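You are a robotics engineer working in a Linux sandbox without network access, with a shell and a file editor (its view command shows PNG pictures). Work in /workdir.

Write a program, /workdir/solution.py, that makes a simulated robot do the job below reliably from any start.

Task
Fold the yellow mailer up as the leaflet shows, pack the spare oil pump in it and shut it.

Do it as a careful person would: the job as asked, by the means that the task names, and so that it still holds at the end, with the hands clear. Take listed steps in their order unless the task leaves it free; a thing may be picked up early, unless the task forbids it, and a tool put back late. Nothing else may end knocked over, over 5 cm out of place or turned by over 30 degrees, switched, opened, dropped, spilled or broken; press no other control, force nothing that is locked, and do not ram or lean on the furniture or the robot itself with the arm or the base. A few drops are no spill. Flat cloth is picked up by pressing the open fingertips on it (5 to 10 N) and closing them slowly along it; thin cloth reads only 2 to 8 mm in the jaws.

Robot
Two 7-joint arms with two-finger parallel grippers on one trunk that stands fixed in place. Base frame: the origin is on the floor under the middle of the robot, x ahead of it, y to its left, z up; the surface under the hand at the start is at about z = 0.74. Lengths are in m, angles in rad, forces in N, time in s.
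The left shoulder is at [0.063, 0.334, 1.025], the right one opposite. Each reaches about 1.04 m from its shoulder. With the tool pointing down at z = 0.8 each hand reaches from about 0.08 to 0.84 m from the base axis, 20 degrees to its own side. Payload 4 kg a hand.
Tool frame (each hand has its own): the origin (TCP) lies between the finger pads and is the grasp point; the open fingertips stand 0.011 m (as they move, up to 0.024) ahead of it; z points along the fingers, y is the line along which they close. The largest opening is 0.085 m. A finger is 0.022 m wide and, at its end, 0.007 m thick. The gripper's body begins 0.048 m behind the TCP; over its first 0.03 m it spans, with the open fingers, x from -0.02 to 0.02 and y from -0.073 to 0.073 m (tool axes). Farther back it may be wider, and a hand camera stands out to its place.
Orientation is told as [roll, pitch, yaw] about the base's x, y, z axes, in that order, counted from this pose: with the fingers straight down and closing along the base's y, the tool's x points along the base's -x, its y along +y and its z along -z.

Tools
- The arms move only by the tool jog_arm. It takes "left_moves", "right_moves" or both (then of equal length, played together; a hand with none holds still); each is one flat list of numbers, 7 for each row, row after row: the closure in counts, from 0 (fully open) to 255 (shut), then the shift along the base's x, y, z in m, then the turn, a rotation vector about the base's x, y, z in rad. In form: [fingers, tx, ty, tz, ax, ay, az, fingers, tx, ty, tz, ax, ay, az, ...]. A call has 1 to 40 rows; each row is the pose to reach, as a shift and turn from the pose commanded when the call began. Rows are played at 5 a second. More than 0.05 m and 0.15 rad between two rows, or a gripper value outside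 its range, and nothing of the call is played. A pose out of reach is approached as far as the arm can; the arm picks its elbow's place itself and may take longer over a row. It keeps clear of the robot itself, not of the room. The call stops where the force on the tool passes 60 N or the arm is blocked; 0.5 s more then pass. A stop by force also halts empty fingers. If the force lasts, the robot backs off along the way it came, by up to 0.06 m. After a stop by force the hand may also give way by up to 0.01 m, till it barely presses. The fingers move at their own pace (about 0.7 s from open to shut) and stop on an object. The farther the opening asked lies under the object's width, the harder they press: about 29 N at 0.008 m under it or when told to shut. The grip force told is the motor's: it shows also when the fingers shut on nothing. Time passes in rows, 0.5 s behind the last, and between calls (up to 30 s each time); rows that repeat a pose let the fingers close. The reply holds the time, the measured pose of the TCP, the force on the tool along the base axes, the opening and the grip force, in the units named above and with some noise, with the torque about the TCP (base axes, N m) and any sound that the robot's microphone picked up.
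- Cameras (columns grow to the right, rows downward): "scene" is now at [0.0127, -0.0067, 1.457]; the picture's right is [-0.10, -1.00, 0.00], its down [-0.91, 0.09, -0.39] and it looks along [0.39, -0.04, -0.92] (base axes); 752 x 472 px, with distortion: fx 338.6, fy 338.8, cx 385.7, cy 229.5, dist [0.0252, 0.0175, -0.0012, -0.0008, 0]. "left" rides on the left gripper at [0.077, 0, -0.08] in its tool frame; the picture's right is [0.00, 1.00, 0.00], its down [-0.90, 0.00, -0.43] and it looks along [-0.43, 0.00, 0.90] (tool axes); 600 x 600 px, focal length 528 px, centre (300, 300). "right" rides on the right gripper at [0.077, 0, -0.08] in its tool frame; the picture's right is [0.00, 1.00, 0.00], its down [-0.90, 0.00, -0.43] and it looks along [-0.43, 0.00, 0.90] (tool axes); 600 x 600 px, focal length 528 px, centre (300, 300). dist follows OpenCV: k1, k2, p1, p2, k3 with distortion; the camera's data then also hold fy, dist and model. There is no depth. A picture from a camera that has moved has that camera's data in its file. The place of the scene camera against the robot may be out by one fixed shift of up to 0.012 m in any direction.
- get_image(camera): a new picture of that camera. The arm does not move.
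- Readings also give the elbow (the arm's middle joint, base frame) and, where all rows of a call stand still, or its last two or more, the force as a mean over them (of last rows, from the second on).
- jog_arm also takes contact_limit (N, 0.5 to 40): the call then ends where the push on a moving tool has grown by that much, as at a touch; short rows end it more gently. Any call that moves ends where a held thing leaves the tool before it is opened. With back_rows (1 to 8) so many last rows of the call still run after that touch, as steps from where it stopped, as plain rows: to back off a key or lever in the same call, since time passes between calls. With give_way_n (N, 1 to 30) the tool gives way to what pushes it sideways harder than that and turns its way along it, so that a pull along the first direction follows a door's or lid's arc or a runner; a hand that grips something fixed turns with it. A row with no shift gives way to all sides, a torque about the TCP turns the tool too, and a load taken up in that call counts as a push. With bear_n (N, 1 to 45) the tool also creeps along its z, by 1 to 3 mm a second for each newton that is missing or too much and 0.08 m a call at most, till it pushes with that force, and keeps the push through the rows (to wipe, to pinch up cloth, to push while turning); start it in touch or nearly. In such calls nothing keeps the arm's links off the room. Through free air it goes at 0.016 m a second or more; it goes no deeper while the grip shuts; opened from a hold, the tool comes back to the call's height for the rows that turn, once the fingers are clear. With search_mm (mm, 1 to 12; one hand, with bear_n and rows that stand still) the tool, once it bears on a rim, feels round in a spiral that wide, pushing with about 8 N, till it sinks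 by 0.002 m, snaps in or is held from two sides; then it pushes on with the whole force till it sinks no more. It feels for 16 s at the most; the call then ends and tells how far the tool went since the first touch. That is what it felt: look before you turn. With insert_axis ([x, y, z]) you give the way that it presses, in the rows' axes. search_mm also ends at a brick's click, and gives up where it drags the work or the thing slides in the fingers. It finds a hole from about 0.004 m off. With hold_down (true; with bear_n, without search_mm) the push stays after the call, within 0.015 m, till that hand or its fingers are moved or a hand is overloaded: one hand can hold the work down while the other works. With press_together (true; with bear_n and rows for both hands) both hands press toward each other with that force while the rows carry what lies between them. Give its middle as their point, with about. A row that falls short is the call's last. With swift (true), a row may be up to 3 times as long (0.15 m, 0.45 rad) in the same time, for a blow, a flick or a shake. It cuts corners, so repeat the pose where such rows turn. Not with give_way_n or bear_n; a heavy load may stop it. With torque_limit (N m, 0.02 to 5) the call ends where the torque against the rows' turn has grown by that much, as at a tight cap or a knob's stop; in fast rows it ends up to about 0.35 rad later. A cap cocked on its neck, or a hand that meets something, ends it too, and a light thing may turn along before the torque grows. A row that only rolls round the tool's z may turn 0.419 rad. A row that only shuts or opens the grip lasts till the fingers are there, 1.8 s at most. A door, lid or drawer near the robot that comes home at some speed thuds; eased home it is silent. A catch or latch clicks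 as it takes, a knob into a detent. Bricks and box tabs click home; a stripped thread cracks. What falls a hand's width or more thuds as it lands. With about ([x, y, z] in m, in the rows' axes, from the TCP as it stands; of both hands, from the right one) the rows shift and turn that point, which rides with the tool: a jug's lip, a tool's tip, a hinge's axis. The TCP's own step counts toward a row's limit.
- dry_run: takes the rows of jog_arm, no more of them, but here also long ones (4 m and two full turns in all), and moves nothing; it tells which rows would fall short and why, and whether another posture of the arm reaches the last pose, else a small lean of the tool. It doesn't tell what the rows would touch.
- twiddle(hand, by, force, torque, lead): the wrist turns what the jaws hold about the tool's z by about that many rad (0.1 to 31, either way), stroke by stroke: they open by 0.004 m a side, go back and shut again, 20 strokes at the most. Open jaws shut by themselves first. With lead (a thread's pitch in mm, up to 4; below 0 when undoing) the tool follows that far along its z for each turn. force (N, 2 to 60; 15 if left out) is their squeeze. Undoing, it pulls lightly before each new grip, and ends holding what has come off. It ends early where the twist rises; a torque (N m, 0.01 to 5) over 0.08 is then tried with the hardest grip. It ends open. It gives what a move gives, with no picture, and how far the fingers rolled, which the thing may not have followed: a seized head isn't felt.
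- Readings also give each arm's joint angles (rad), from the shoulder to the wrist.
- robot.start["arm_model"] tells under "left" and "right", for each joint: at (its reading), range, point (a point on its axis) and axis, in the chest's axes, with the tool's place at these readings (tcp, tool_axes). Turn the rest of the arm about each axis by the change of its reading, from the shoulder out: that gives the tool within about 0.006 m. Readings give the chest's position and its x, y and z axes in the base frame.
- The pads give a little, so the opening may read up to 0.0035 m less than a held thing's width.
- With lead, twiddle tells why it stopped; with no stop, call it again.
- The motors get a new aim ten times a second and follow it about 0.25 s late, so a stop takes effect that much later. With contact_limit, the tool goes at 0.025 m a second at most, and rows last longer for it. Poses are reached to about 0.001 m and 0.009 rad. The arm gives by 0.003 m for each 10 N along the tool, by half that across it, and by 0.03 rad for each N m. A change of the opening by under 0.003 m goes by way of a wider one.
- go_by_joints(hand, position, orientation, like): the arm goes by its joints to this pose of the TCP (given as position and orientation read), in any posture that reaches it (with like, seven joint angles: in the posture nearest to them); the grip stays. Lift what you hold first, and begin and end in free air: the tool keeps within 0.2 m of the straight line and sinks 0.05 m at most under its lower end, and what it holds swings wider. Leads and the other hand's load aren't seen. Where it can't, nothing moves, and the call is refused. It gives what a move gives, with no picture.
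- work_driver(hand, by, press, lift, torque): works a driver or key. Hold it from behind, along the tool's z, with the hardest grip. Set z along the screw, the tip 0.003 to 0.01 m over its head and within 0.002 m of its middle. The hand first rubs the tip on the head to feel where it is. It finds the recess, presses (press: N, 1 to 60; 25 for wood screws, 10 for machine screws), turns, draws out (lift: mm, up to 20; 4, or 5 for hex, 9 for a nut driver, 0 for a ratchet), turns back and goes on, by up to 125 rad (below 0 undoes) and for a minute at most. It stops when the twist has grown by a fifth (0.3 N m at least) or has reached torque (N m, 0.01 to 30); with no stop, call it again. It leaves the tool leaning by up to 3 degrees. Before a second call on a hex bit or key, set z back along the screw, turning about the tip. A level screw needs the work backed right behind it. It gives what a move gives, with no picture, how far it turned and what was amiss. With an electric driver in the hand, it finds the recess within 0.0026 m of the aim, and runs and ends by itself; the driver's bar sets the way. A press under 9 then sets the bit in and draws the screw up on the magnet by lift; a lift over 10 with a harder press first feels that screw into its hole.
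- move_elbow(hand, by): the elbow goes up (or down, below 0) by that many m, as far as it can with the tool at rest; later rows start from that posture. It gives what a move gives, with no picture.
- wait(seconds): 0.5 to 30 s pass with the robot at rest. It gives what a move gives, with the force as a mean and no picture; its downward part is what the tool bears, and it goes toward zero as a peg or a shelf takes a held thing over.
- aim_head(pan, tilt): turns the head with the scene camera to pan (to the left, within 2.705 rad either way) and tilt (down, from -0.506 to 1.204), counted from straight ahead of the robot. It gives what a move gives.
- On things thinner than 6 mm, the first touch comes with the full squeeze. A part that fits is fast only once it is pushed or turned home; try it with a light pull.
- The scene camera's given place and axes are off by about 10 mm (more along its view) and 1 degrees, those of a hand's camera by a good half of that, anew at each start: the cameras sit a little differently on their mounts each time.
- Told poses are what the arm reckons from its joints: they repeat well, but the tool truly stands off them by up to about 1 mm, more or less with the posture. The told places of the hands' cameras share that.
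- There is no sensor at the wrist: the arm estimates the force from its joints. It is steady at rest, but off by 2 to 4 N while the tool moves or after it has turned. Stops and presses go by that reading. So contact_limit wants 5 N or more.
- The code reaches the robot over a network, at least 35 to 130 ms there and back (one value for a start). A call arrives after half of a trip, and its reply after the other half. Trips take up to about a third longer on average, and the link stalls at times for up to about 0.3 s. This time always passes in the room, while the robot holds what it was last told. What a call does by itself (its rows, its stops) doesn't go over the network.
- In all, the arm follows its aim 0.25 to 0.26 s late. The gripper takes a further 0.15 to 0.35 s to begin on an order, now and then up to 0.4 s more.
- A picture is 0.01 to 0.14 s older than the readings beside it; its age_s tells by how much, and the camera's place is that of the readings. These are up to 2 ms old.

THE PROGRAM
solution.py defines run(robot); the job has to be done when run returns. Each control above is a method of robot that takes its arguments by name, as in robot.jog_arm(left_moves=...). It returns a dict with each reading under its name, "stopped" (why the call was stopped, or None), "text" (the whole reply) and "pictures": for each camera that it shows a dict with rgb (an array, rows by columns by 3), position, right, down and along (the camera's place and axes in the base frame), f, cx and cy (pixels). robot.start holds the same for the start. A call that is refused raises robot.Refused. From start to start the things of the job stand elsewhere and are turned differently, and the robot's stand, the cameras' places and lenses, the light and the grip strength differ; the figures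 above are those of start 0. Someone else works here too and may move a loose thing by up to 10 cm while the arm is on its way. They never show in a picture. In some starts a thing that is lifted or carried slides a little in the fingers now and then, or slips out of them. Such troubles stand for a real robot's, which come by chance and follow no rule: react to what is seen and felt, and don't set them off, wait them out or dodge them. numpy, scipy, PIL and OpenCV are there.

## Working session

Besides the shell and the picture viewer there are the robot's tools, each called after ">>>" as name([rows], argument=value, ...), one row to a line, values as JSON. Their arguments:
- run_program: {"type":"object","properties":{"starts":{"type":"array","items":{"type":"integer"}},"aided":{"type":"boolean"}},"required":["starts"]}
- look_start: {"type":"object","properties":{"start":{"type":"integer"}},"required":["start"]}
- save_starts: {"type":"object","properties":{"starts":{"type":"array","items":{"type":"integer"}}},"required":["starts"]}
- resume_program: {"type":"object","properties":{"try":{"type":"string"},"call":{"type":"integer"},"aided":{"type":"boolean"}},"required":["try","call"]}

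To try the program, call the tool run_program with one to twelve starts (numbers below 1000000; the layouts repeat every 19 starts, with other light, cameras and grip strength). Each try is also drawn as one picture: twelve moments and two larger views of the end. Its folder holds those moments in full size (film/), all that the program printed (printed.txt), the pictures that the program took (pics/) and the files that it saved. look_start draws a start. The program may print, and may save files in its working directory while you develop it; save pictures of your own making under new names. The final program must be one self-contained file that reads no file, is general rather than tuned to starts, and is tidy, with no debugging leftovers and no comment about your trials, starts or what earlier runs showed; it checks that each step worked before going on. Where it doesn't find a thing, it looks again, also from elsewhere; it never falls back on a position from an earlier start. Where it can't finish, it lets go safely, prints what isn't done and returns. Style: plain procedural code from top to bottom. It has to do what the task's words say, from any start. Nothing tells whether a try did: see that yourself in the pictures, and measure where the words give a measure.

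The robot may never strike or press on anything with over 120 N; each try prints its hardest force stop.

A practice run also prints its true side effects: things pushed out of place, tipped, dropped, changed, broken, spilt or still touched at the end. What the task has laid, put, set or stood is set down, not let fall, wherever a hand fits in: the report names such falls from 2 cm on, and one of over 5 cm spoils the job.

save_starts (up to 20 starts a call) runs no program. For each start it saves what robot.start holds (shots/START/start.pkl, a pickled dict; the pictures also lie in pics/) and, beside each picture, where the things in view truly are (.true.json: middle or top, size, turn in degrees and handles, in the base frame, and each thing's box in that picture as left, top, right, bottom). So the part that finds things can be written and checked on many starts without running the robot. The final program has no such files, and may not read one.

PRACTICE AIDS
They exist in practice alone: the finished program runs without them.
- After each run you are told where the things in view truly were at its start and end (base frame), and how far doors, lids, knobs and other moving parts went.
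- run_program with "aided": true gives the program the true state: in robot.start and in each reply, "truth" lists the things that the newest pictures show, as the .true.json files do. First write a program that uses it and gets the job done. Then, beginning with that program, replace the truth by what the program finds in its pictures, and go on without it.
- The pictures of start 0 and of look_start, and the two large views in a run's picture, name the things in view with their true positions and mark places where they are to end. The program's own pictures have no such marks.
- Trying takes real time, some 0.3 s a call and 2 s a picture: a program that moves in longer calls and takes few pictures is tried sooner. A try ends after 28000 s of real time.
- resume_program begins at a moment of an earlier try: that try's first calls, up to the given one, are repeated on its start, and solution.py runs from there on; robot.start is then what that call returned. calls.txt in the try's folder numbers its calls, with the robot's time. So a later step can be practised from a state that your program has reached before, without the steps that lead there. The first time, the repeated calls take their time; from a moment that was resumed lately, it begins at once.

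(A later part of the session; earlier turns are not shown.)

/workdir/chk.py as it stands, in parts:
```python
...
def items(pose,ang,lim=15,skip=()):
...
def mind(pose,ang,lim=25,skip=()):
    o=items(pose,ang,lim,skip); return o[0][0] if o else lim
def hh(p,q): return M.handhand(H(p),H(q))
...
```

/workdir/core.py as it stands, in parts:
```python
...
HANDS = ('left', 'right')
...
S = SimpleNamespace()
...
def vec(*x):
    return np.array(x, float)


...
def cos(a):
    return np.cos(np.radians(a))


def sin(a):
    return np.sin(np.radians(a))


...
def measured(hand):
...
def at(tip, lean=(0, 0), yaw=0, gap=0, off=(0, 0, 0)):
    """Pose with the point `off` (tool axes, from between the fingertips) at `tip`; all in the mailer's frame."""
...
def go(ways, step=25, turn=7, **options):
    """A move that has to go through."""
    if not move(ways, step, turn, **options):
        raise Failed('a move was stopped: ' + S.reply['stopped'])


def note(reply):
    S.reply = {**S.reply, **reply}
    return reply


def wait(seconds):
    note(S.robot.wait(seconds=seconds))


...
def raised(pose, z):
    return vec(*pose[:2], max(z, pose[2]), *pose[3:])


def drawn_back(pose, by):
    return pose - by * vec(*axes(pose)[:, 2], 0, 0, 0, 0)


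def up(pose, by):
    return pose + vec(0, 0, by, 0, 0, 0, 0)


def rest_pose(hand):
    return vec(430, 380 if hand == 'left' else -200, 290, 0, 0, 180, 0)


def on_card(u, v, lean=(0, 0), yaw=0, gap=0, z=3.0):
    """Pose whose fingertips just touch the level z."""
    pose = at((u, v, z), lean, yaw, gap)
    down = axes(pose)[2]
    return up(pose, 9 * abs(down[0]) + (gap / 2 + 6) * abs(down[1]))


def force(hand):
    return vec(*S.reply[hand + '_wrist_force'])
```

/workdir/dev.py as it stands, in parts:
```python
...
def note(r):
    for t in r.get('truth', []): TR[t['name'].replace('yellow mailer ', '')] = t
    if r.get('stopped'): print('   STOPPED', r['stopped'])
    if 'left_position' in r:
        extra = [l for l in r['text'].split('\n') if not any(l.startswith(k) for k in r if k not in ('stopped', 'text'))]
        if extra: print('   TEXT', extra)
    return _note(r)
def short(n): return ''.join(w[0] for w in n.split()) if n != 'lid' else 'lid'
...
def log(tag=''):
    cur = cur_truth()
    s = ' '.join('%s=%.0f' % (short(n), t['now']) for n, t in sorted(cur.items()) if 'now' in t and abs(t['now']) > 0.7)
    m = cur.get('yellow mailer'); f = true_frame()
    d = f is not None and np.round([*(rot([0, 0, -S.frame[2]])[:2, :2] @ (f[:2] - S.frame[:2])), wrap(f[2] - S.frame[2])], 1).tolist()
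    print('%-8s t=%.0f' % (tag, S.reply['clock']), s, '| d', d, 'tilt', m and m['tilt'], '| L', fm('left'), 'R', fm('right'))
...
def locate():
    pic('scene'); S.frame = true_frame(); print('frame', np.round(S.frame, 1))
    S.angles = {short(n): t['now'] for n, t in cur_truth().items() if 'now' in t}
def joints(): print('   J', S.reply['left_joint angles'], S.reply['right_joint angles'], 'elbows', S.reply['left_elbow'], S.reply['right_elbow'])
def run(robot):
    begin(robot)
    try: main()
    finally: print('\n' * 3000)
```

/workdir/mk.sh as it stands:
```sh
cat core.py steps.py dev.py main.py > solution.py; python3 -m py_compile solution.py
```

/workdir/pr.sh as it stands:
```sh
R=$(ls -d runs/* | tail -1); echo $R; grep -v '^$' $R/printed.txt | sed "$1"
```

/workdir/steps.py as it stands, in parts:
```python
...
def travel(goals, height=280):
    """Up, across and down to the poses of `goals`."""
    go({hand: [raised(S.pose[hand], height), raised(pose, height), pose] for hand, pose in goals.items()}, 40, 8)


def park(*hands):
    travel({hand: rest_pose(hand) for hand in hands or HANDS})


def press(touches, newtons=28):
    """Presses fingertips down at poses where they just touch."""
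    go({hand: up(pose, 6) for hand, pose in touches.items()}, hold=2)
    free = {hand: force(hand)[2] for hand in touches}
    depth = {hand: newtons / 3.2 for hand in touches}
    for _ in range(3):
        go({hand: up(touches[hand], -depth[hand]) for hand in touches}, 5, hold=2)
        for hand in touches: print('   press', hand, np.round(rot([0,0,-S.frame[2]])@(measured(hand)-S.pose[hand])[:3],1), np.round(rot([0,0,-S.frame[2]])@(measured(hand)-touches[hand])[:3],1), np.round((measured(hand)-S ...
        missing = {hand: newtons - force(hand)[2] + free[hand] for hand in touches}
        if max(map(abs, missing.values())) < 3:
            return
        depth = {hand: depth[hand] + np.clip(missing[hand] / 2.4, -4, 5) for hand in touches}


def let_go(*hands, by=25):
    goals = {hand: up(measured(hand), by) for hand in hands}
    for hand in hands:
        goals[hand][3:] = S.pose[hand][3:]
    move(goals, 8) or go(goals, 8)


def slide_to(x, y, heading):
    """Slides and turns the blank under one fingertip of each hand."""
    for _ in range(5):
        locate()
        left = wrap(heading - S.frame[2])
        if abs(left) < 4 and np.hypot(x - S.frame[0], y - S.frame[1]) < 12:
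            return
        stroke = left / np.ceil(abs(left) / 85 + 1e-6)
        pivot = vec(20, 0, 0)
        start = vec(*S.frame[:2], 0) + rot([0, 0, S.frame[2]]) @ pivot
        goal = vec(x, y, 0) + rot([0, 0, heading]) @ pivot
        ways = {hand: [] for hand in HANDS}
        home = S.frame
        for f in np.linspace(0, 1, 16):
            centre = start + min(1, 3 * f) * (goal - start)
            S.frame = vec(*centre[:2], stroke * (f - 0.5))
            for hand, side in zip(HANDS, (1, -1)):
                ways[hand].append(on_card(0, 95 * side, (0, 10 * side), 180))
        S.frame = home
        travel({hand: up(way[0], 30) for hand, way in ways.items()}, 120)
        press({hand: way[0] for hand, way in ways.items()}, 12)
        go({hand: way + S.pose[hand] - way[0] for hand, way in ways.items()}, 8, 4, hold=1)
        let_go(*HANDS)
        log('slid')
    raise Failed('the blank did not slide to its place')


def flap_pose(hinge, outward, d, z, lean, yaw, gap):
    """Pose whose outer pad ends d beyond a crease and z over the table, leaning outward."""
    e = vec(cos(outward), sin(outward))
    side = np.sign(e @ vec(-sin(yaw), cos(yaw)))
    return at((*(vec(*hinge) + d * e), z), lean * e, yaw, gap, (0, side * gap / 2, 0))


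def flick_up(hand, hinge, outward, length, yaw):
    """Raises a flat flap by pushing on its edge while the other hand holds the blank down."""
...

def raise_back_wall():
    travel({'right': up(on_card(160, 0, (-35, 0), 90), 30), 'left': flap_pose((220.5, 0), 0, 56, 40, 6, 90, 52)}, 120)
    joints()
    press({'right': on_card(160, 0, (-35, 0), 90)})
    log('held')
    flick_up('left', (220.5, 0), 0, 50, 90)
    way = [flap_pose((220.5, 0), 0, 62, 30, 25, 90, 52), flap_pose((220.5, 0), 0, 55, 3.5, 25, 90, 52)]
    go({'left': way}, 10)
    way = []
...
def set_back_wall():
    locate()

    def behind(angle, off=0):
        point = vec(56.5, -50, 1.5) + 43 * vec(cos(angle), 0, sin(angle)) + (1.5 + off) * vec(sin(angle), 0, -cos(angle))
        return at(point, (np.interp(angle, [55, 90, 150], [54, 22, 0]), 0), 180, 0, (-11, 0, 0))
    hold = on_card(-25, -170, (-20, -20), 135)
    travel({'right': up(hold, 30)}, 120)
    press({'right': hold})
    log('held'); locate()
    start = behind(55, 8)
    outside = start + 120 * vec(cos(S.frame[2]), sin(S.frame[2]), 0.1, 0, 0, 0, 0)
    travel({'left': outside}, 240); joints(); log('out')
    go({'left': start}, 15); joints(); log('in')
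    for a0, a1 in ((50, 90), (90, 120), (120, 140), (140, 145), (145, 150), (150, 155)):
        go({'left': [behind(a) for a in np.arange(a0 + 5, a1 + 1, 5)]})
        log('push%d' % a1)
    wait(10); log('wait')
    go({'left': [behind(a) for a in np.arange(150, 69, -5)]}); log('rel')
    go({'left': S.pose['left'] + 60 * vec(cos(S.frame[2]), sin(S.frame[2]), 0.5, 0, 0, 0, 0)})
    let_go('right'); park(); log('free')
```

View /workdir/runs/017_start0/film.png

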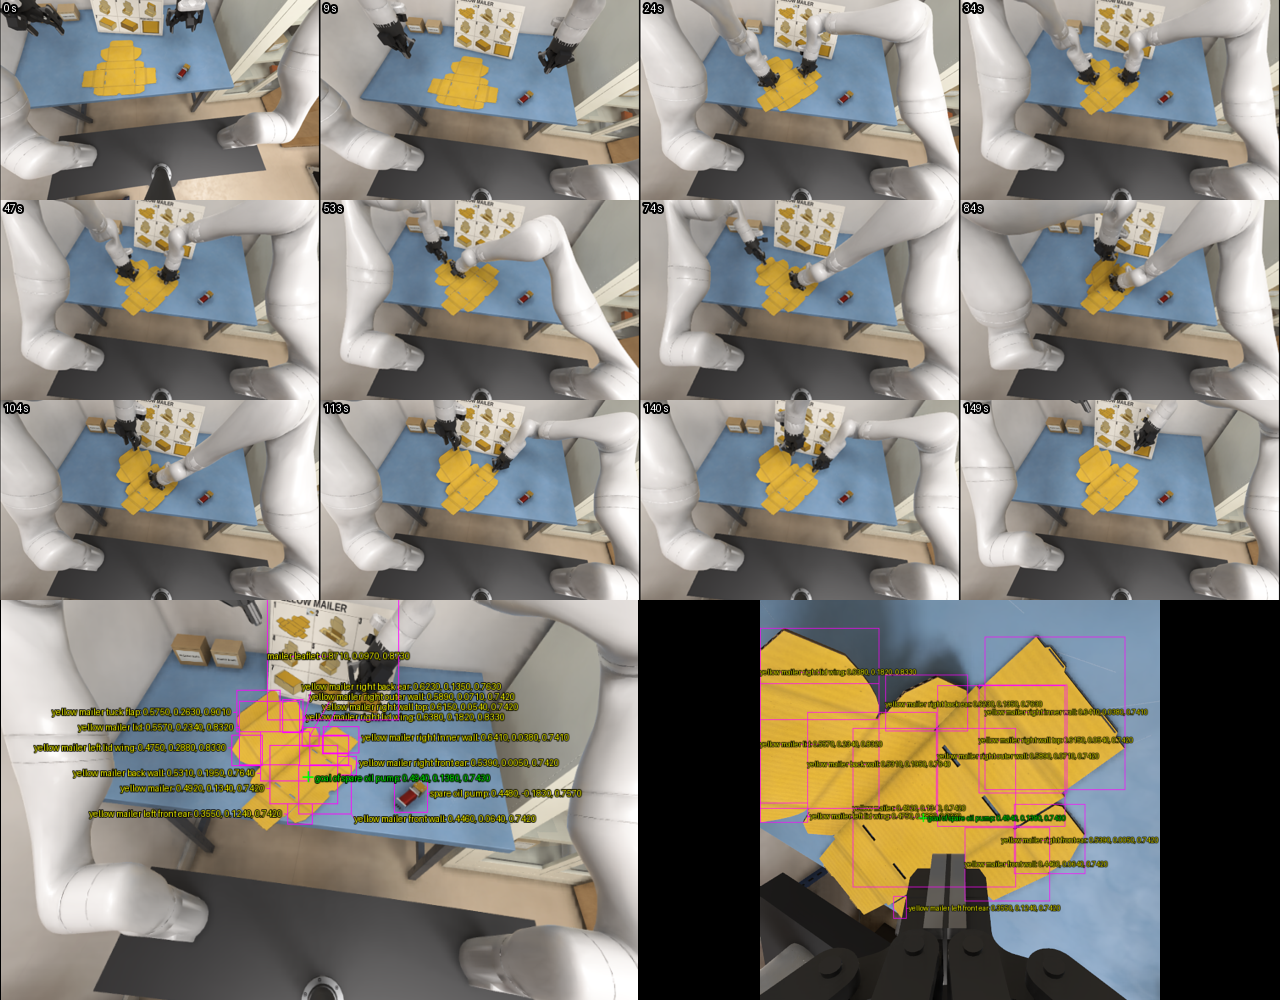

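```bash
cd /workdir && ls runs/017_start0 runs/017_start0/film; tail -22 runs/017_start0/calls.txt
```

```text
runs/017_start0:
calls.txt
film
film.png
pics
printed.txt
solution.py

runs/017_start0/film:
00_0s.png
01_9s.png
02_24s.png
03_34s.png
04_47s.png
05_53s.png
06_74s.png
07_84s.png
08_104s.png
09_113s.png
10_140s.png
11_149s.png
51 102.4 s jog_arm
52 104.2 s jog_arm
53 104.3 s get_image
54 107.3 s jog_arm
55 108.5 s jog_arm
56 110.1 s jog_arm
57 111.3 s jog_arm
58 112.5 s jog_arm
59 112.6 s get_image
60 118.2 s jog_arm
61 121.4 s jog_arm
62 123.8 s jog_arm
63 125.6 s jog_arm
64 127.0 s jog_arm
65 127.9 s jog_arm
66 128.8 s jog_arm
67 129.6 s jog_arm
68 140.2 s wait
69 144.2 s jog_arm
70 145.4 s jog_arm
71 147.2 s jog_arm
72 149.0 s jog_arm
```

```bash
cd /workdir && cat >> dev.py <<'E'
_move = move
def move(ways, *a, **k):
    ok = _move(ways, *a, **k)
    for h in ways:
        d = measured(h) - S.pose[h]
        if np.linalg.norm(d[3:6]) > 2.5 or np.linalg.norm(d[:3]) > 4 + 1.2 * np.linalg.norm(force(h)):
            print('   DRIFT', h, np.round(d, 1), np.round(S.pose[h], 1), S.reply[h + '_joint angles'], [(k, v) for k, v in S.reply.items() if k.split('_')[0] not in HANDS and k not in ('text', 'truth', 'pictures', 'arm_model')])
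    return ok
E
cat > main.py <<'E'
def main():
    set_back_wall()
E
sh mk.sh
```

```text
(no output)
```

>>> resume_program(try="runs/017_start0", call=52, aided=true)

```text
start 0: the program ran to its end; ended at 149 s after 20 calls; force stops 0; side effects: none; picture: runs/018_start0/film.png
truly, at the start (base frame, m): yellow mailer middle [0.459, 0.181, 0.741], turned -92.0 degrees; spare oil pump middle [0.448, -0.183, 0.757], turned 137.0 degrees; yellow mailer inside top [0.463, 0.181, 0.743], turned -92.0 degrees; yellow mailer left inner wall middle [0.466, 0.358, 0.741], turned to 0.0 degrees (shut 90.0, open 0.0); yellow mailer left wall top middle [0.465, 0.328, 0.741], turned to 0.0 degrees (shut 90.0, open 0.0); yellow mailer left outer wall middle [0.464, 0.297, 0.741], turned to -0.0 degrees (shut 90.0, open 0.0); yellow mailer right inner wall middle [0.451, 0.004, 0.741], turned to 0.0 degrees (shut 90.0, open 0.0); yellow mailer left back ear middle [0.546, 0.287, 0.741], turned to 0.0 degrees (shut 90.0, open 0.0); yellow mailer right wall top middle [0.452, 0.035, 0.741], turned to 0.0 degrees (shut 90.0, open 0.0); yellow mailer left front ear middle [0.381, 0.295, 0.741], turned to -0.0 degrees (shut 90.0, open 0.0); yellow mailer left lid wing middle [0.63, 0.271, 0.741], turned to 0.0 degrees (shut 90.0, open 0.0); yellow mailer right back ear middle [0.537, 0.068, 0.741], turned to 0.0 degrees (shut 90.0, open 0.0); yellow mailer right outer wall middle [0.454, 0.065, 0.741], turned to -0.0 degrees (shut 90.0, open 0.0); yellow mailer back wall middle [0.543, 0.178, 0.741], turned to -0.0 degrees (shut 90.0, open 0.0); yellow mailer right lid wing middle [0.622, 0.077, 0.741], turned to 0.0 degrees (shut 90.0, open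 0.0); yellow mailer front wall middle [0.375, 0.185, 0.741], turned to 0.0 degrees (shut 90.0, open 0.0)
truly, at the end (base frame, m): yellow mailer middle [0.492, 0.134, 0.742], turned -33.0 degrees; spare oil pump middle [0.448, -0.183, 0.757], turned 137.0 degrees; yellow mailer inside top [0.494, 0.138, 0.743], turned -33.0 degrees; yellow mailer right inner wall middle [0.641, 0.038, 0.741], turned to 0.3 degrees (shut 90.0, open 0.0); yellow mailer right lid wing middle [0.639, 0.182, 0.833], turned to 0.2 degrees (shut 90.0, open 0.0); yellow mailer right wall top middle [0.616, 0.055, 0.742], turned to -0.3 degrees (shut 90.0, open 0.0); yellow mailer right outer wall middle [0.59, 0.071, 0.742], turned to 0.0 degrees (shut 90.0, open 0.0); yellow mailer right front ear middle [0.539, 0.005, 0.742], turned to 0.1 degrees (shut 90.0, open 0.0); yellow mailer right back ear middle [0.623, 0.135, 0.763], turned to 0.1 degrees (shut 90.0, open 0.0); yellow mailer tuck flap middle [0.575, 0.263, 0.901], turned to 28.4 degrees (shut 90.0, open 0.0); yellow mailer lid middle [0.557, 0.235, 0.832], turned to 0.8 degrees (shut 90.0, open 0.0); yellow mailer front wall middle [0.447, 0.064, 0.742], turned to 1.3 degrees (shut 90.0, open 0.0); yellow mailer back wall middle [0.531, 0.195, 0.764], turned to 54.7 degrees (shut 90.0, open 0.0); mailer leaflet middle [0.871, 0.097, 0.873], turned -99.0 degrees; yellow mailer left lid wing middle [0.476, 0.288, 0.833], turned to 0.2 degrees (shut 90.0, open 0.0); yellow mailer left front ear middle [0.355, 0.124, 0.742], turned to 0.1 degrees (shut 90.0, open 0.0)
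truly, parts that move: yellow mailer left inner wall turns from 90 (shut) to 0 (open) degrees: 0 at the start, 0 to 0 on the way, -0 at the end; yellow mailer left wall top turns from 90 (shut) to 0 (open) degrees: 0 at the start, 0 to 0 on the way, 0 at the end; yellow mailer left outer wall turns from 90 (shut) to 0 (open) degrees: -0 at the start, -0 to 0.7 on the way, 0.5 at the end; yellow mailer right inner wall turns from 90 (shut) to 0 (open) degrees: 0 at the start, 0 to 0.5 on the way, 0.3 at the end; yellow mailer left back ear turns from 90 (shut) to 0 (open) degrees: 0 at the start, 0 to 0.2 on the way, 0.2 at the end; yellow mailer right wall top turns from 90 (shut) to 0 (open) degrees: 0 at the start, -0.4 to 0.1 on the way, -0.3 at the end; yellow mailer left front ear turns from 90 (shut) to 0 (open) degrees: -0 at the start, -0 to 0.1 on the way, 0.1 at the end; yellow mailer left lid wing turns from 90 (shut) to 0 (open) degrees: 0 at the start, 0 to 0.2 on the way, 0.2 at the end
```

```bash
cd /workdir && sh pr.sh '' | cut -c1-600 | head -20
```

```text
runs/018_start0
frame [491.2 134.   57. ]
   press right [ 0.3 -0.5  6.4] [ 0.3 -0.5 -2.3] [-0.2 -0.2  0.1  0. ] [-4, 5, 9] -3.1
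   press right [ 0.3 -0.5 11.1] [ 0.3 -0.5 -2.6] [-0.3 -0.3  0.2  0. ] [-5, 5, 15] -3.1
   press right [ 0.3 -0.6 15.1] [ 0.3 -0.6 -2.8] [-0.2 -0.4  0.3  0. ] [-7, 6, 21] -3.1
held     t=112 bw=55 fw=1 lid=1 tf=28 | d [0.6, -0.4, 0.1] tilt 0 | L [2, 3, 3] R [-7, 6, 21]
frame [491.8 134.2  57. ]
   DRIFT left [-25.6 -16.  193.1  -7.5 -11.  -19.5   7.7] [661.6 304.   48.5  29.4  45.3 237.    0. ] [-0.283, 1.204, -0.719, 0.344, 0.03, 2.047, -0.789] [('stopped', None), ('clock', 118.3), ("right joints allow a turn about the tool's z of", [3.491, -3.665]), ('chest position', [-0.0006, -0.0001, 1.0247]), ('chest axes', [[1.0, 0.0, 0.0006], [0.0, 1.0, 0.0001], [-0.0006, -0.0001, 1.0]]), ('head pan, tilt', [0.15, 1.049]), ('taken', ''), ('left hand out of reach, approached as far as the arm can', 'row 13 (row 13: joint 6 at its end (1 is at the shoulder); short by 0.011 m and 0.14 rad)'), ("
   J [-0.283, 1.204, -0.719, 0.344, 0.03, 2.047, -0.789] [0.0, 1.222, -0.771, 1.107, 0.281, 0.894, -0.258] elbows [0.4339, 0.446, 1.18] [0.454, -0.337, 1.1731]
out      t=118 bw=55 fw=1 lid=1 tf=28 | d [0.0, 0.0, 0.0] tilt 0 | L [2, 1, 4] R [-6, 8, 20]
   DRIFT left [-25.3 -16.  194.6  -7.5 -11.  -19.5   0. ] [596.2 203.3  36.5  29.4  45.3 237.    0. ] [-0.342, 0.988, -0.785, 0.984, -0.035, 1.6, -0.899] [('stopped', None), ('clock', 120.7), ("right joints allow a turn about the tool's z of", [3.491, -3.665]), ('chest position', [-0.0006, -0.0001, 1.0247]), ('chest axes', [[1.0, 0.0, 0.0006], [0.0, 1.0, 0.0001], [-0.0006, -0.0001, 1.0]]), ('head pan, tilt', [0.15, 1.049]), ('taken', ''), ('left hand out of reach, approached as far as the arm can', 'row 13 (row 13: joint 6 at its end (1 is at the shoulder); short by 0.011 m and 0.14 rad)'), ("
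   J [-0.342, 0.988, -0.785, 0.984, -0.035, 1.6, -0.899] [0.0, 1.223, -0.771, 1.107, 0.279, 0.892, -0.258] elbows [0.386, 0.4538, 1.2602] [0.454, -0.337, 1.1731]
in       t=121 bw=55 fw=1 lid=1 tf=28 | d [0.0, 0.0, 0.0] tilt 0 | L [2, 1, 3] R [-7, 8, 20]
   DRIFT left [-25.2 -16.4 194.1  -7.5 -10.7 -19.2   0. ] [575.7 171.8  62.7  12.   18.5 237.    0. ] [-0.086, 0.654, -0.642, 1.229, 0.222, 1.379, -1.155] [('stopped', None), ('clock', 122.9), ("right joints allow a turn about the tool's z of", [3.491, -3.665]), ('chest position', [-0.0005, -0.0001, 1.0247]), ('chest axes', [[1.0, 0.0, 0.0006], [0.0, 1.0, 0.0001], [-0.0006, -0.0001, 1.0]]), ('head pan, tilt', [0.15, 1.049]), ('taken', ''), ('left hand out of reach, approached as far as the arm can', 'row 13 (row 13: joint 6 at its end (1 is at the shoulder); short by 0.011 m and 0.14 rad)'), (
push90   t=123 bw=55 fw=1 lid=1 tf=28 | d [0.1, -0.2, 0.0] tilt 0 | L [4, 3, 4] R [-7, 6, 20]
   DRIFT left [-25.4 -15.9 193.8  -7.5 -10.7 -19.3   0. ] [561.8 150.4  61.    6.    9.2 237.    0. ] [0.082, 0.588, -0.576, 1.312, 0.354, 1.326, -1.321] [('stopped', None), ('clock', 124.7), ("right joints allow a turn about the tool's z of", [3.491, -3.665]), ('chest position', [-0.0005, -0.0001, 1.0247]), ('chest axes', [[1.0, 0.0, 0.0006], [0.0, 1.0, 0.0001], [-0.0006, -0.0001, 1.0]]), ('head pan, tilt', [0.15, 1.049]), ('taken', ''), ('left hand out of reach, approached as far as the arm can', 'row 13 (row 13: joint 6 at its end (1 is at the shoulder); short by 0.011 m and 0.14 rad)'), ("
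push120  t=125 bw=55 fw=1 lid=1 tf=28 | d [0.1, -0.2, 0.0] tilt 0 | L [2, 2, 3] R [-8, 7, 20]
   DRIFT left [-25.  -16.  194.2  -7.3 -10.9 -19.3   0. ] [553.9 138.1  53.6   2.    3.1 237.    0. ] [0.208, 0.576, -0.524, 1.356, 0.456, 1.312, -1.447] [('stopped', None), ('clock', 126.1), ("right joints allow a turn about the tool's z of", [3.491, -3.665]), ('chest position', [-0.0006, -0.0001, 1.0247]), ('chest axes', [[1.0, 0.0, 0.0006], [0.0, 1.0, 0.0001], [-0.0006, -0.0001, 1.0]]), ('head pan, tilt', [0.15, 1.049]), ('taken', ''), ('left hand out of reach, approached as far as the arm can', 'row 13 (row 13: joint 6 at its end (1 is at the shoulder); short by 0.011 m and 0.14 rad)'), ("
push140  t=126 bw=55 fw=1 lid=1 tf=28 | d [0.1, -0.2, 0.0] tilt 0 | L [3, 3, 3] R [-8, 6, 20]
   DRIFT left [-24.9 -16.  193.5  -7.4 -10.9 -19.3   0. ] [552.1 135.4  51.1   1.    1.5 237.    0. ] [0.239, 0.574, -0.511, 1.37, 0.483, 1.306, -1.482] [('stopped', None), ('clock', 127.7), ("right joints allow a turn about the tool's z of", [3.491, -3.665]), ('chest position', [-0.0006, -0.0001, 1.0247]), ('chest axes', [[1.0, 0.0, 0.0006], [0.0, 1.0, 0.0001], [-0.0006, -0.0001, 1.0]]), ('head pan, tilt', [0.15, 1.049]), ('taken', ''), ('left hand out of reach, approached as far as the arm can', 'row 13 (row 13: joint 6 at its end (1 is at the shoulder); short by 0.011 m and 0.14 rad)'), ("l
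```

```bash
cd /workdir && python3 - <<'E'
s=open('core.py').read()
s=s.replace('''    S.reply = {**S.reply, **reply}
    return reply
''','''    """Keeps the newest readings; a row that fell short counts as a stop."""
    S.reply = {**S.reply, **reply}
    for key in reply:
        if 'out of reach' in key:
            S.reply['stopped'] = f'{key}: {reply[key]}'
    return reply
''')
s=s.replace('''    return vec(*pose[:2], max(z, pose[2]), *pose[3:])
''','''    """The pose lifted to at least z, and nearly upright."""
    return vec(*pose[:2], max(z, pose[2]), *pose[3:5] * min(1, 25 / max(np.hypot(*pose[3:5]), 1)), *pose[5:])
''')
open('core.py','w').write(s)
s=open('dev.py').read()
s=s.replace('''        extra = [l for l in r['text'].split('\\n') if not any(l.startswith(k) for k in r if k not in ('stopped', 'text'))]
''','''        extra = [(k, v) for k, v in r.items() if k.split('_')[0] not in HANDS and 'joints allow' not in k and k not in ('text', 'truth', 'pictures', 'arm_model', 'stopped', 'clock', 'chest position', 'chest axes', 'head pan, tilt') and 'mean' not in k]
''')
s=s.replace(", [(k, v) for k, v in S.reply.items() if k.split('_')[0] not in HANDS and k not in ('text', 'truth', 'pictures', 'arm_model')])",")")
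open('dev.py','w').write(s)
s=open('steps.py').read()
s=s.replace('''    def behind(angle, off=0):
        point = vec(56.5, -50, 1.5)''','''    def behind(angle, off=0, v=-50):
        point = vec(56.5, v, 1.5)''')
s=s.replace('''    outside = start + 120 * vec(cos(S.frame[2]), sin(S.frame[2]), 0.1, 0, 0, 0, 0)
''','''    outside = behind(55, 8, 200)
''')
s=s.replace("        for hand in touches: print('   press'","        if 0: print('   press'")
open('steps.py','w').write(s)
E
sh mk.sh
```

```text
(no output)
```

>>> resume_program(try="runs/017_start0", call=52, aided=true)

```text
start 0: the program ran to its end; ended at 150 s after 20 calls; force stops 0; side effects: none; picture: runs/019_start0/film.png
truly, at the start (base frame, m): yellow mailer middle [0.459, 0.181, 0.741], turned -92.0 degrees; spare oil pump middle [0.448, -0.183, 0.757], turned 137.0 degrees; yellow mailer inside top [0.463, 0.181, 0.743], turned -92.0 degrees; yellow mailer left inner wall middle [0.466, 0.358, 0.741], turned to 0.0 degrees (shut 90.0, open 0.0); yellow mailer left wall top middle [0.465, 0.328, 0.741], turned to 0.0 degrees (shut 90.0, open 0.0); yellow mailer left outer wall middle [0.464, 0.297, 0.741], turned to -0.0 degrees (shut 90.0, open 0.0); yellow mailer right inner wall middle [0.451, 0.004, 0.741], turned to 0.0 degrees (shut 90.0, open 0.0); yellow mailer left back ear middle [0.546, 0.287, 0.741], turned to 0.0 degrees (shut 90.0, open 0.0); yellow mailer right wall top middle [0.452, 0.035, 0.741], turned to 0.0 degrees (shut 90.0, open 0.0); yellow mailer left front ear middle [0.381, 0.295, 0.741], turned to -0.0 degrees (shut 90.0, open 0.0); yellow mailer left lid wing middle [0.63, 0.271, 0.741], turned to 0.0 degrees (shut 90.0, open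 0.0); yellow mailer right back ear middle [0.537, 0.068, 0.741], turned to 0.0 degrees (shut 90.0, open 0.0); yellow mailer right outer wall middle [0.454, 0.065, 0.741], turned to -0.0 degrees (shut 90.0, open 0.0); yellow mailer back wall middle [0.543, 0.178, 0.741], turned to -0.0 degrees (shut 90.0, open 0.0); yellow mailer right lid wing middle [0.622, 0.077, 0.741], turned to 0.0 degrees (shut 90.0, open 0.0); yellow mailer front wall middle [0.375, 0.185, 0.741], turned to 0.0 degrees (shut 90.0, open 0.0)
truly, at the end (base frame, m): yellow mailer middle [0.491, 0.133, 0.742], turned -32.0 degrees; spare oil pump middle [0.448, -0.183, 0.757], turned 137.0 degrees; yellow mailer inside top [0.493, 0.137, 0.743], turned -32.0 degrees; yellow mailer left lid wing middle [0.442, 0.237, 0.852], turned to 0.2 degrees (shut 90.0, open 0.0); yellow mailer tuck flap middle [0.52, 0.179, 0.928], turned to 28.4 degrees (shut 90.0, open 0.0); yellow mailer lid middle [0.524, 0.186, 0.851], turned to 0.9 degrees (shut 90.0, open 0.0); yellow mailer left back ear middle [0.432, 0.245, 0.767], turned to -11.2 degrees (shut 90.0, open 0.0); yellow mailer left inner wall middle [0.341, 0.228, 0.742], turned to -0.0 degrees (shut 90.0, open 0.0); yellow mailer left wall top middle [0.367, 0.212, 0.742], turned to 0.0 degrees (shut 90.0, open 0.0); yellow mailer back wall middle [0.522, 0.182, 0.769], turned to 86.7 degrees (shut 90.0, open 0.0); yellow mailer left outer wall middle [0.393, 0.195, 0.742], turned to 0.0 degrees (shut 90.0, open 0.0); yellow mailer right lid wing middle [0.606, 0.134, 0.853], turned to 0.2 degrees (shut 90.0, open 0.0); yellow mailer right front ear middle [0.54, 0.005, 0.742], turned to 0.1 degrees (shut 90.0, open 0.0); yellow mailer front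 wall middle [0.446, 0.062, 0.742], turned to 1.3 degrees (shut 90.0, open 0.0); yellow mailer left front ear middle [0.354, 0.122, 0.742], turned to 0.3 degrees (shut 90.0, open 0.0); yellow mailer right back ear middle [0.617, 0.128, 0.767], turned to -11.2 degrees (shut 90.0, open 0.0)
truly, parts that move: yellow mailer left inner wall turns from 90 (shut) to 0 (open) degrees: 0 at the start, 0 to 0 on the way, -0 at the end; yellow mailer left wall top turns from 90 (shut) to 0 (open) degrees: 0 at the start, 0 to 0 on the way, 0 at the end; yellow mailer left outer wall turns from 90 (shut) to 0 (open) degrees: -0 at the start, -0 to 0.5 on the way, 0 at the end; yellow mailer right inner wall turns from 90 (shut) to 0 (open) degrees: 0 at the start, 0 to 1.1 on the way, 0.6 at the end; yellow mailer left back ear turns from 90 (shut) to 0 (open) degrees: 0 at the start, -25.4 to 0.2 on the way, -11.2 at the end; yellow mailer right wall top turns from 90 (shut) to 0 (open) degrees: 0 at the start, -0.8 to 0 on the way, -0.6 at the end; yellow mailer left front ear turns from 90 (shut) to 0 (open) degrees: -0 at the start, -0 to 0.3 on the way, 0.3 at the end; yellow mailer left lid wing turns from 90 (shut) to 0 (open) degrees: 0 at the start, 0 to 0.2 on the way, 0.2 at the end
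```

```bash
cd /workdir && sh pr.sh '' | cut -c1-300 | head -40
```

```text
runs/019_start0
frame [491.2 134.   57. ]
held     t=112 bw=55 fw=1 lid=1 tf=28 | d [0.5, -0.4, -0.0] tilt 0 | L [2, 3, 3] R [-6, 6, 20]
frame [491.8 134.2  57. ]
   J [-0.155, 1.094, 0.473, 1.616, -0.716, 1.566, 0.038] [0.044, 1.185, -0.646, 1.107, 0.122, 0.883, -0.166] elbows [0.43, 0.3939, 1.215] [0.4479, -0.3189, 1.1868]
out      t=117 bw=55 fw=1 | d [0.2, -0.2, 0.2] tilt 0 | L [2, 2, 3] R [-6, 8, 21]
   J [-0.002, 1.351, 0.374, 0.785, -0.977, 1.831, -0.609] [0.045, 1.185, -0.646, 1.107, 0.122, 0.883, -0.166] elbows [0.471, 0.336, 1.1142] [0.4479, -0.3189, 1.1868]
in       t=121 bw=55 fw=1 lid=1 tf=28 | d [0.6, -0.1, 0.2] tilt 0 | L [2, 1, 4] R [-7, 9, 20]
push90   t=123 bw=90 fw=1 lid=1 riw=1 row=-1 tf=28 | d [0.0, 0.1, 0.2] tilt 0 | L [6, 3, 2] R [-7, 7, 21]
push120  t=125 bw=118 fw=1 lid=1 riw=1 rwt=-1 tf=28 | d [-0.4, 0.2, 0.9] tilt 0 | L [7, 1, 2] R [-8, 7, 21]
push140  t=126 bw=136 fw=1 lbe=-1 lid=1 rbe=-1 riw=1 rwt=-1 tf=28 | d [-0.4, 0.2, 0.9] tilt 0 | L [7, 1, 5] R [-8, 6, 20]
push145  t=127 bw=138 fw=1 lbe=-3 lid=1 rbe=-3 riw=1 rwt=-1 tf=28 | d [-0.4, 0.2, 0.9] tilt 0 | L [9, 4, 9] R [-8, 6, 21]
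push150  t=128 bw=140 fw=1 lbe=-6 lid=1 rbe=-6 riw=1 rwt=-1 tf=28 | d [-0.4, 0.2, 0.9] tilt 0 | L [9, 5, 12] R [-8, 6, 21]
push155  t=129 bw=142 fw=1 lbe=-10 lid=1 rbe=-10 riw=1 rwt=-1 tf=28 | d [-0.6, 0.1, 0.9] tilt 0 | L [9, 6, 15] R [-8, 6, 21]
wait     t=139 bw=147 fw=1 lbe=-25 lid=1 rbe=-25 riw=1 rwt=-1 tf=28 | d [-1.3, 0.0, 1.0] tilt 0 | L [7, 4, 11] R [-8, 7, 20]
rel      t=144 bw=87 fw=1 lbe=-11 lid=1 rbe=-11 riw=1 tf=28 | d [-1.3, 0.0, 1.0] tilt 0 | L [2, 1, 4] R [-6, 6, 20]
free     t=150 bw=87 fw=1 lbe=-11 lid=1 rbe=-11 tf=28 | d [-1.5, -0.1, 1.0] tilt 0 | L [3, 4, 3] R [0, 6, -3]
```

```bash
cd /workdir && cat > t1.py <<'E'
from chk import *
exec(open('steps.py').read())
res=[]
base=dict(bw=87,lid=1,tf=28,lbe=-11,rbe=-11)
for u,v,a,b,y in itertools.product((10,22,34),(-55,-70),(-5,-12,-20,-28),(-20,-35,-45),(0,20,45,90,135)):
    p=on_card(u,v,(a,b),y)
    d=min(mind(p,dict(base,fw=t),15) for t in (0,120,135,150))
    if d<4: continue
    h=min(hh(p,flap_pose((-56.5,v+8),180,d_,z,6,90,52))[0] for d_,z in ((43,0),(28,40)))
    res.append((round(min(d,h)),round(d),h,u,v,a,b,y))
for r in sorted(res)[::-1][:25]: print(r)
E
time python3 t1.py
```

```text
(5, 8, 5, 22, -70, -12, -45, 20)
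(5, 7, 5, 22, -55, -12, -45, 20)
(2, 12, 2, 22, -70, -5, -45, 0)
(2, 10, 2, 34, -70, -5, -45, 0)
(2, 9, 2, 34, -55, -20, -45, 20)
(2, 9, 2, 34, -70, -20, -45, 20)
(1, 10, 1, 34, -70, -12, -45, 0)
(1, 10, 1, 34, -70, -20, -35, 0)
(1, 10, 1, 34, -70, -20, -45, 0)
(1, 9, 1, 34, -55, -20, -45, 0)
(1, 8, 1, 34, -55, -20, -35, 0)
(1, 8, 1, 34, -70, -28, -35, 0)
(1, 7, 1, 34, -70, -28, -45, 0)
(1, 6, 1, 22, -70, -12, -35, 20)
(1, 6, 1, 22, -70, -12, -35, 0)
(1, 5, 1, 34, -55, -28, -35, 0)
(1, 5, 1, 34, -55, -28, -45, 0)
(1, 5, 1, 34, -70, -28, -45, 20)
(1, 5, 1, 22, -55, -12, -35, 0)
(1, 4, 1, 34, -55, -28, -45, 20)
(1, 4, 1, 10, -55, -5, -20, 0)
(1, 4, 1, 10, -70, -5, -20, 0)
(0, 10, 0, 34, -70, -20, -35, 20)
(0, 10, 0, 34, -70, -28, -20, 0)
(0, 9, 0, 34, -55, -20, -20, 20)
real	0m28.856s
user	0m28.745s
sys	0m0.201s
```

```bash
cd /workdir && python3 - <<'E'
s=open('steps.py').read()
s=s[:s.index('def raise_back_wall')]
s+='''def under_flap(hinge, outward, length, yaw, angle, depth=12, gap=52):
    """Pose whose outer pad carries a flap at this angle, reaching `depth` past its edge."""
    slope = max(angle, 65)
    d = length * cos(angle) + 1.5 * sin(angle) - depth * cos(slope)
    z = 1.5 + length * sin(angle) - 1.5 * cos(angle) - depth * sin(slope)
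    return flap_pose(hinge, outward, d, z, 25, yaw, gap)


def flick_front_wall():
    locate()
    hold = on_card(10, -30, (28, 0), 90)
    travel({'left': up(hold, 30), 'right': flap_pose((-56.5, -30), 180, 65, 50, 6, 90, 52)}, 120)
    press({'left': hold})
    locate()
    flick_up('right', (-56.5, -30), 180, 54.8, 90)
    let_go('left')


def raise_back_wall():
    locate()
    hold = on_card(160, 0, (-30, 0), 90)
    travel({'left': flap_pose((220.5, 0), 0, 60, 50, 6, 90, 52)}, 120)
    travel({'right': up(hold, 30)}, 120)
    press({'right': hold})
    locate()
    flick_up('left', (220.5, 0), 0, 50, 90)
    go({'left': [flap_pose((220.5, 0), 0, 62, 30, 25, 90, 52), flap_pose((220.5, 0), 0, 55, 3.5, 25, 90, 52)]}, 10)
    go({'left': [under_flap((220.5, 0), 0, 50, 90, *x) for x in np.linspace((15, 11, 52), (65, 22, 14), 11)]}, 3)
    log('tuck')

    def grip(chord, radius):
        along = 65 + 0.5 * chord
        tip = vec(56.5, 0, 1.5) + radius * vec(cos(chord), 0, sin(chord)) + 28 * vec(cos(along), 0, sin(along))
        return at(tip, (90 - along, 0), 90)
    go({'left': grip(0, 164)}, 2, hold=4)
    log('grip'); print(S.reply['left_finger_gap'])
    let_go('right')
    hold = on_card(8, 0, (-35, 0), 90)
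    go({'right': up(hold, 25)})
    press({'right': hold})
    log('held')
    go({'left': [grip(a, 164 + min(8, a / 2)) for a in np.arange(5, 116, 5)]})
    wait(8)
    log('pulled')
    go({'left': [grip(a, 164) for a in np.arange(110, 64, -5)]})
    loose = vec(*S.pose['left'][:6], 50)
    go({'left': loose}, hold=3)
    go({'left': drawn_back(loose, 50)})
    let_go('right')
    log('free')


def set_walls():
    def behind(angle, off=0, v=-50):
        point = vec(56.5, v, 1.5) + 43 * vec(cos(angle), 0, sin(angle)) + (1.5 + off) * vec(sin(angle), 0, -cos(angle))
        return at(point, (np.interp(angle, [55, 90, 150], [54, 22, 0]), 0), 180, 0, (-11, 0, 0))
    locate()
    hold = on_card(-15, -172, (-20, -20), 135)
    travel({'right': up(hold, 30)}, 120)
    press({'right': hold})
    locate()
    travel({'left': behind(55, 8, 200)}, 240)
    go({'left': behind(55, 8)}, 15); joints()
    go({'left': [behind(a) for a in np.arange(57, 158, 5)]})
    wait(10); log('wait')
    go({'left': [behind(a) for a in np.arange(150, 69, -5)]}); log('rel')
    go({'left': S.pose['left'] + 60 * vec(cos(S.frame[2]), sin(S.frame[2]), 0.5, 0, 0, 0, 0)})
    locate()
    front = (-56.5, -35), 180
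    travel({'left': flap_pose(*front, 67, 30, 25, 90, 52)}); joints()
    go({'left': flap_pose(*front, 60, 3.5, 25, 90, 52)}, 10)
    go({'left': [under_flap(*front, 54.8, 90, a) for a in np.arange(17, 98, 5)]}); log('97')
    go({'left': [under_flap(*front, 54.8, 90, a) for a in np.arange(102, 158, 5)]}); log('157')
    wait(10); log('wait')
    go({'left': [under_flap(*front, 54.8, 90, a) for a in np.arange(150, 74, -5)]})
    go({'left': drawn_back(S.pose['left'], 50)})
    let_go('right'); park(); log('free')
'''
s=s.replace('''    depth = {hand: newtons / 3.2 for hand in touches}''','''    depth = {hand: newtons / 2.0 for hand in touches}''').replace("missing[hand] / 2.4, -4, 5)","missing[hand] / 1.6, -6, 6)").replace('newtons=28','newtons=24')
s=s.replace("        if 0: print('   press'","        if 0: print('   press'")
s=s.replace('''        stroke = left / np.ceil(abs(left) / 85 + 1e-6)
''','''        stroke = np.clip(1.2 * left + 3 * np.sign(left), -90, 90)
''')
open('steps.py','w').write(s)
E
cat > main.py <<'E'
def main():
    note(S.robot.aim_head(pan=0.15, tilt=1.05))
    go({h: rest_pose(h) for h in HANDS}, 40, 8)
    slide_to(450, 130, 60)
    flick_front_wall()
    raise_back_wall()
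    set_walls()
E
sh mk.sh
```

```text
(no output)
```

>>> run_program(starts=[0], aided=true)

```text
start 0: the program crashed; ended at 91 s after 49 calls; force stops 0; side effects: spares mailer is still touched; spares mailer flap is still touched; picture: runs/020_start0/film.png
truly, at the start (base frame, m): yellow mailer middle [0.459, 0.181, 0.741], turned -92.0 degrees; spare oil pump middle [0.448, -0.183, 0.757], turned 137.0 degrees; yellow mailer inside top [0.463, 0.181, 0.743], turned -92.0 degrees; yellow mailer left inner wall middle [0.466, 0.358, 0.741], turned to 0.0 degrees (shut 90.0, open 0.0); yellow mailer left wall top middle [0.465, 0.328, 0.741], turned to 0.0 degrees (shut 90.0, open 0.0); yellow mailer left outer wall middle [0.464, 0.297, 0.741], turned to -0.0 degrees (shut 90.0, open 0.0); yellow mailer right inner wall middle [0.451, 0.004, 0.741], turned to 0.0 degrees (shut 90.0, open 0.0); yellow mailer left back ear middle [0.546, 0.287, 0.741], turned to 0.0 degrees (shut 90.0, open 0.0); yellow mailer right wall top middle [0.452, 0.035, 0.741], turned to 0.0 degrees (shut 90.0, open 0.0); yellow mailer left front ear middle [0.381, 0.295, 0.741], turned to -0.0 degrees (shut 90.0, open 0.0); yellow mailer left lid wing middle [0.63, 0.271, 0.741], turned to 0.0 degrees (shut 90.0, open 0.0); yellow mailer right back ear middle [0.537, 0.068, 0.741], turned to 0.0 degrees (shut 90.0, open 0.0); yellow mailer right outer wall middle [0.454, 0.065, 0.741], turned to -0.0 degrees (shut 90.0, open 0.0); yellow mailer back wall middle [0.543, 0.178, 0.741], turned to -0.0 degrees (shut 90.0, open 0.0); yellow mailer right lid wing middle [0.622, 0.077, 0.741], turned to 0.0 degrees (shut 90.0, open 0.0); yellow mailer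 front wall middle [0.375, 0.185, 0.741], turned to 0.0 degrees (shut 90.0, open 0.0)
truly, at the end (base frame, m): yellow mailer middle [0.457, 0.14, 0.745], turned -29.0 degrees; spare oil pump middle [0.448, -0.183, 0.757], turned 137.0 degrees; yellow mailer inside top [0.459, 0.144, 0.747], turned -29.0 degrees; yellow mailer tuck flap middle [0.454, 0.135, 0.927], turned to 9.5 degrees (shut 90.0, open 0.0); yellow mailer back wall middle [0.481, 0.183, 0.776], turned to 100.8 degrees (shut 90.0, open 0.0); yellow mailer front wall middle [0.417, 0.068, 0.749], turned to 19.0 degrees (shut 90.0, open 0.0); yellow mailer lid middle [0.469, 0.161, 0.854], turned to 4.6 degrees (shut 90.0, open 0.0); yellow mailer right outer wall middle [0.559, 0.084, 0.746], turned to 0.5 degrees (shut 90.0, open 0.0); yellow mailer left outer wall middle [0.355, 0.196, 0.746], turned to 0.8 degrees (shut 90.0, open 0.0); yellow mailer right back ear middle [0.577, 0.131, 0.775], turned to 0.1 degrees (shut 90.0, open 0.0); yellow mailer left back ear middle [0.385, 0.236, 0.775], turned to 0.1 degrees (shut 90.0, open 0.0); yellow mailer left lid wing middle [0.383, 0.208, 0.855], turned to 0.2 degrees (shut 90.0, open 0.0); yellow mailer left front ear middle [0.322, 0.121, 0.748], turned to 0.1 degrees (shut 90.0, open 0.0); yellow mailer left wall top middle [0.328, 0.211, 0.746], turned to -0.0 degrees (shut 90.0, open 0.0); yellow mailer right inner wall middle [0.612, 0.055, 0.746], turned to 0.0 degrees (shut 90.0, open 0.0); yellow mailer left inner wall middle [0.302, 0.225, 0.747], turned to -0.0 degrees (shut 90.0, open 0.0)
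truly, parts that move: yellow mailer left inner wall turns from 90 (shut) to 0 (open) degrees: 0 at the start, 0 to 0 on the way, -0 at the end; yellow mailer left wall top turns from 90 (shut) to 0 (open) degrees: 0 at the start, 0 to 0 on the way, -0 at the end; yellow mailer left outer wall turns from 90 (shut) to 0 (open) degrees: -0 at the start, -0 to 0.8 on the way, 0.8 at the end; yellow mailer right inner wall turns from 90 (shut) to 0 (open) degrees: 0 at the start, 0 to 0 on the way, 0 at the end; yellow mailer left back ear turns from 90 (shut) to 0 (open) degrees: 0 at the start, 0 to 0.1 on the way, 0.1 at the end; yellow mailer right wall top turns from 90 (shut) to 0 (open) degrees: 0 at the start, 0 to 0.1 on the way, 0.1 at the end; yellow mailer left front ear turns from 90 (shut) to 0 (open) degrees: -0 at the start, -0 to 0.1 on the way, 0.1 at the end; yellow mailer left lid wing turns from 90 (shut) to 0 (open) degrees: 0 at the start, 0 to 0.2 on the way, 0.2 at the end














































































































































































































































































































































































































































































































































































































































































































































































































































































































































































































































































































































































































































































































































































































































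






















































































































































































































Traceback (most recent call last):
  File "solution.py", line 364, in run
    try: main()
         ~~~~^^
  File "solution.py", line 379, in main
    raise_back_wall()
    ~~~~~~~~~~~~~~~^^
  File "solution.py", line 286, in raise_back_wall
    go({'left': [grip(a, 164 + min(8, a / 2)) for a in np.arange(5, 116, 5)]})
    ~~^^^^^^^^^^^^^^^^^^^^^^^^^^^^^^^^^^^^^^^^^^^^^^^^^^^^^^^^^^^^^^^^^^^^^^^^
  File "solution.py", line 108, in go
    raise Failed('a move was stopped: ' + S.reply['stopped'])
<run_path>.Failed: a move was stopped: left hand out of reach, approached as far as the arm can: row 22 (row 22: the arm would meet the other arm; short by 0.013 m and 0.035 rad)
```

```bash
cd /workdir && sh pr.sh '' | cut -c1-300 | head -50
```

```text
runs/020_start0
frame [458.7 181.3  -2.3]
slid     t=23  | d [-5.3, -38.6, 56.4] tilt 0 | L [1, 4, 3] R [-4, 3, -4]
frame [451.8 143.   54.1]
slid     t=35  | d [-9.4, -5.5, 6.8] tilt 0 | L [3, 2, 4] R [-1, 4, -3]
frame [450.8 132.2  60.9]
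frame [450.8 132.2  60.9]
frame [450.8 132.2  60.9]
flick    t=48 fw=47 | d [0.2, -0.3, 0.0] tilt 0 | L [10, 8, 27] R [-11, 5, 1]
rest     t=50 fw=19 | d [0.2, -0.3, 0.0] tilt 0 | L [6, 7, 27] R [1, 3, -2]
frame [451.2 132.2  60.9]
frame [453.8 135.8  60.9]
flick    t=68 fw=19 tf=53 | d [2.8, -0.2, 0.1] tilt 0 | L [12, 2, 7] R [-11, 5, 19]
rest     t=70 fw=19 tf=23 | d [2.8, -0.2, 0.1] tilt 0 | L [3, 2, 3] R [-2, 4, 16]
tuck     t=76 fw=19 tf=66 | d [2.8, -0.2, 0.1] tilt 0 | L [9, 1, 3] R [-1, 4, 16]
grip     t=78 fw=19 tf=66 | d [2.8, -0.2, 0.1] tilt 0 | L [9, 2, 4] R [-1, 3, 16]
0.0029
held     t=86 fw=19 tf=64 | d [-1.3, 0.0, -0.1] tilt 0 | L [5, 2, 5] R [-8, 6, 21]
   TEXT [('left hand out of reach, approached as far as the arm can', 'row 22 (row 22: the arm would meet the other arm; short by 0.013 m and 0.035 rad)')]
Traceback (most recent call last):
  File "solution.py", line 364, in run
    try: main()
         ~~~~^^
  File "solution.py", line 379, in main
    raise_back_wall()
    ~~~~~~~~~~~~~~~^^
  File "solution.py", line 286, in raise_back_wall
    go({'left': [grip(a, 164 + min(8, a / 2)) for a in np.arange(5, 116, 5)]})
    ~~^^^^^^^^^^^^^^^^^^^^^^^^^^^^^^^^^^^^^^^^^^^^^^^^^^^^^^^^^^^^^^^^^^^^^^^^
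  File "solution.py", line 108, in go
    raise Failed('a move was stopped: ' + S.reply['stopped'])
<run_path>.Failed: a move was stopped: left hand out of reach, approached as far as the arm can: row 22 (row 22: the arm would meet the other arm; short by 0.013 m and 0.035 rad)
```

```bash
cd /workdir && python3 - <<'E'
s=open('dev.py').read()
s=s.replace("    finally: print('\\n' * 3000)","    except Exception:\n        import traceback; print(traceback.format_exc()[-700:]); joints(); log('exc')\n    finally: print('\\n' * 3000)")
open('dev.py','w').write(s)
s=open('steps.py').read()
s=s.replace("along = 65 + 0.5 * chord","along = 65 + 0.36 * chord").replace("np.arange(5, 116, 5)","np.arange(5, 111, 5)").replace("np.arange(110, 64, -5)","np.arange(105, 64, -5)").replace("on_card(8, 0, (-35, 0), 90)","on_card(10, 0, (-38, 0), 90)")
open('steps.py','w').write(s)
E
cat > main.py <<'E'
def main():
    raise_back_wall()
    set_walls()
E
sh mk.sh; sed -n 22,34p runs/020_start0/calls.txt
```

```text
22 42.3 s jog_arm
23 42.4 s get_image
24 43.4 s jog_arm
25 44.6 s jog_arm
26 47.6 s jog_arm
27 50.0 s jog_arm
28 51.6 s jog_arm
29 51.7 s get_image
30 54.4 s jog_arm
31 57.4 s jog_arm
32 58.6 s jog_arm
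33 60.4 s jog_arm
34 61.8 s jog_arm
```

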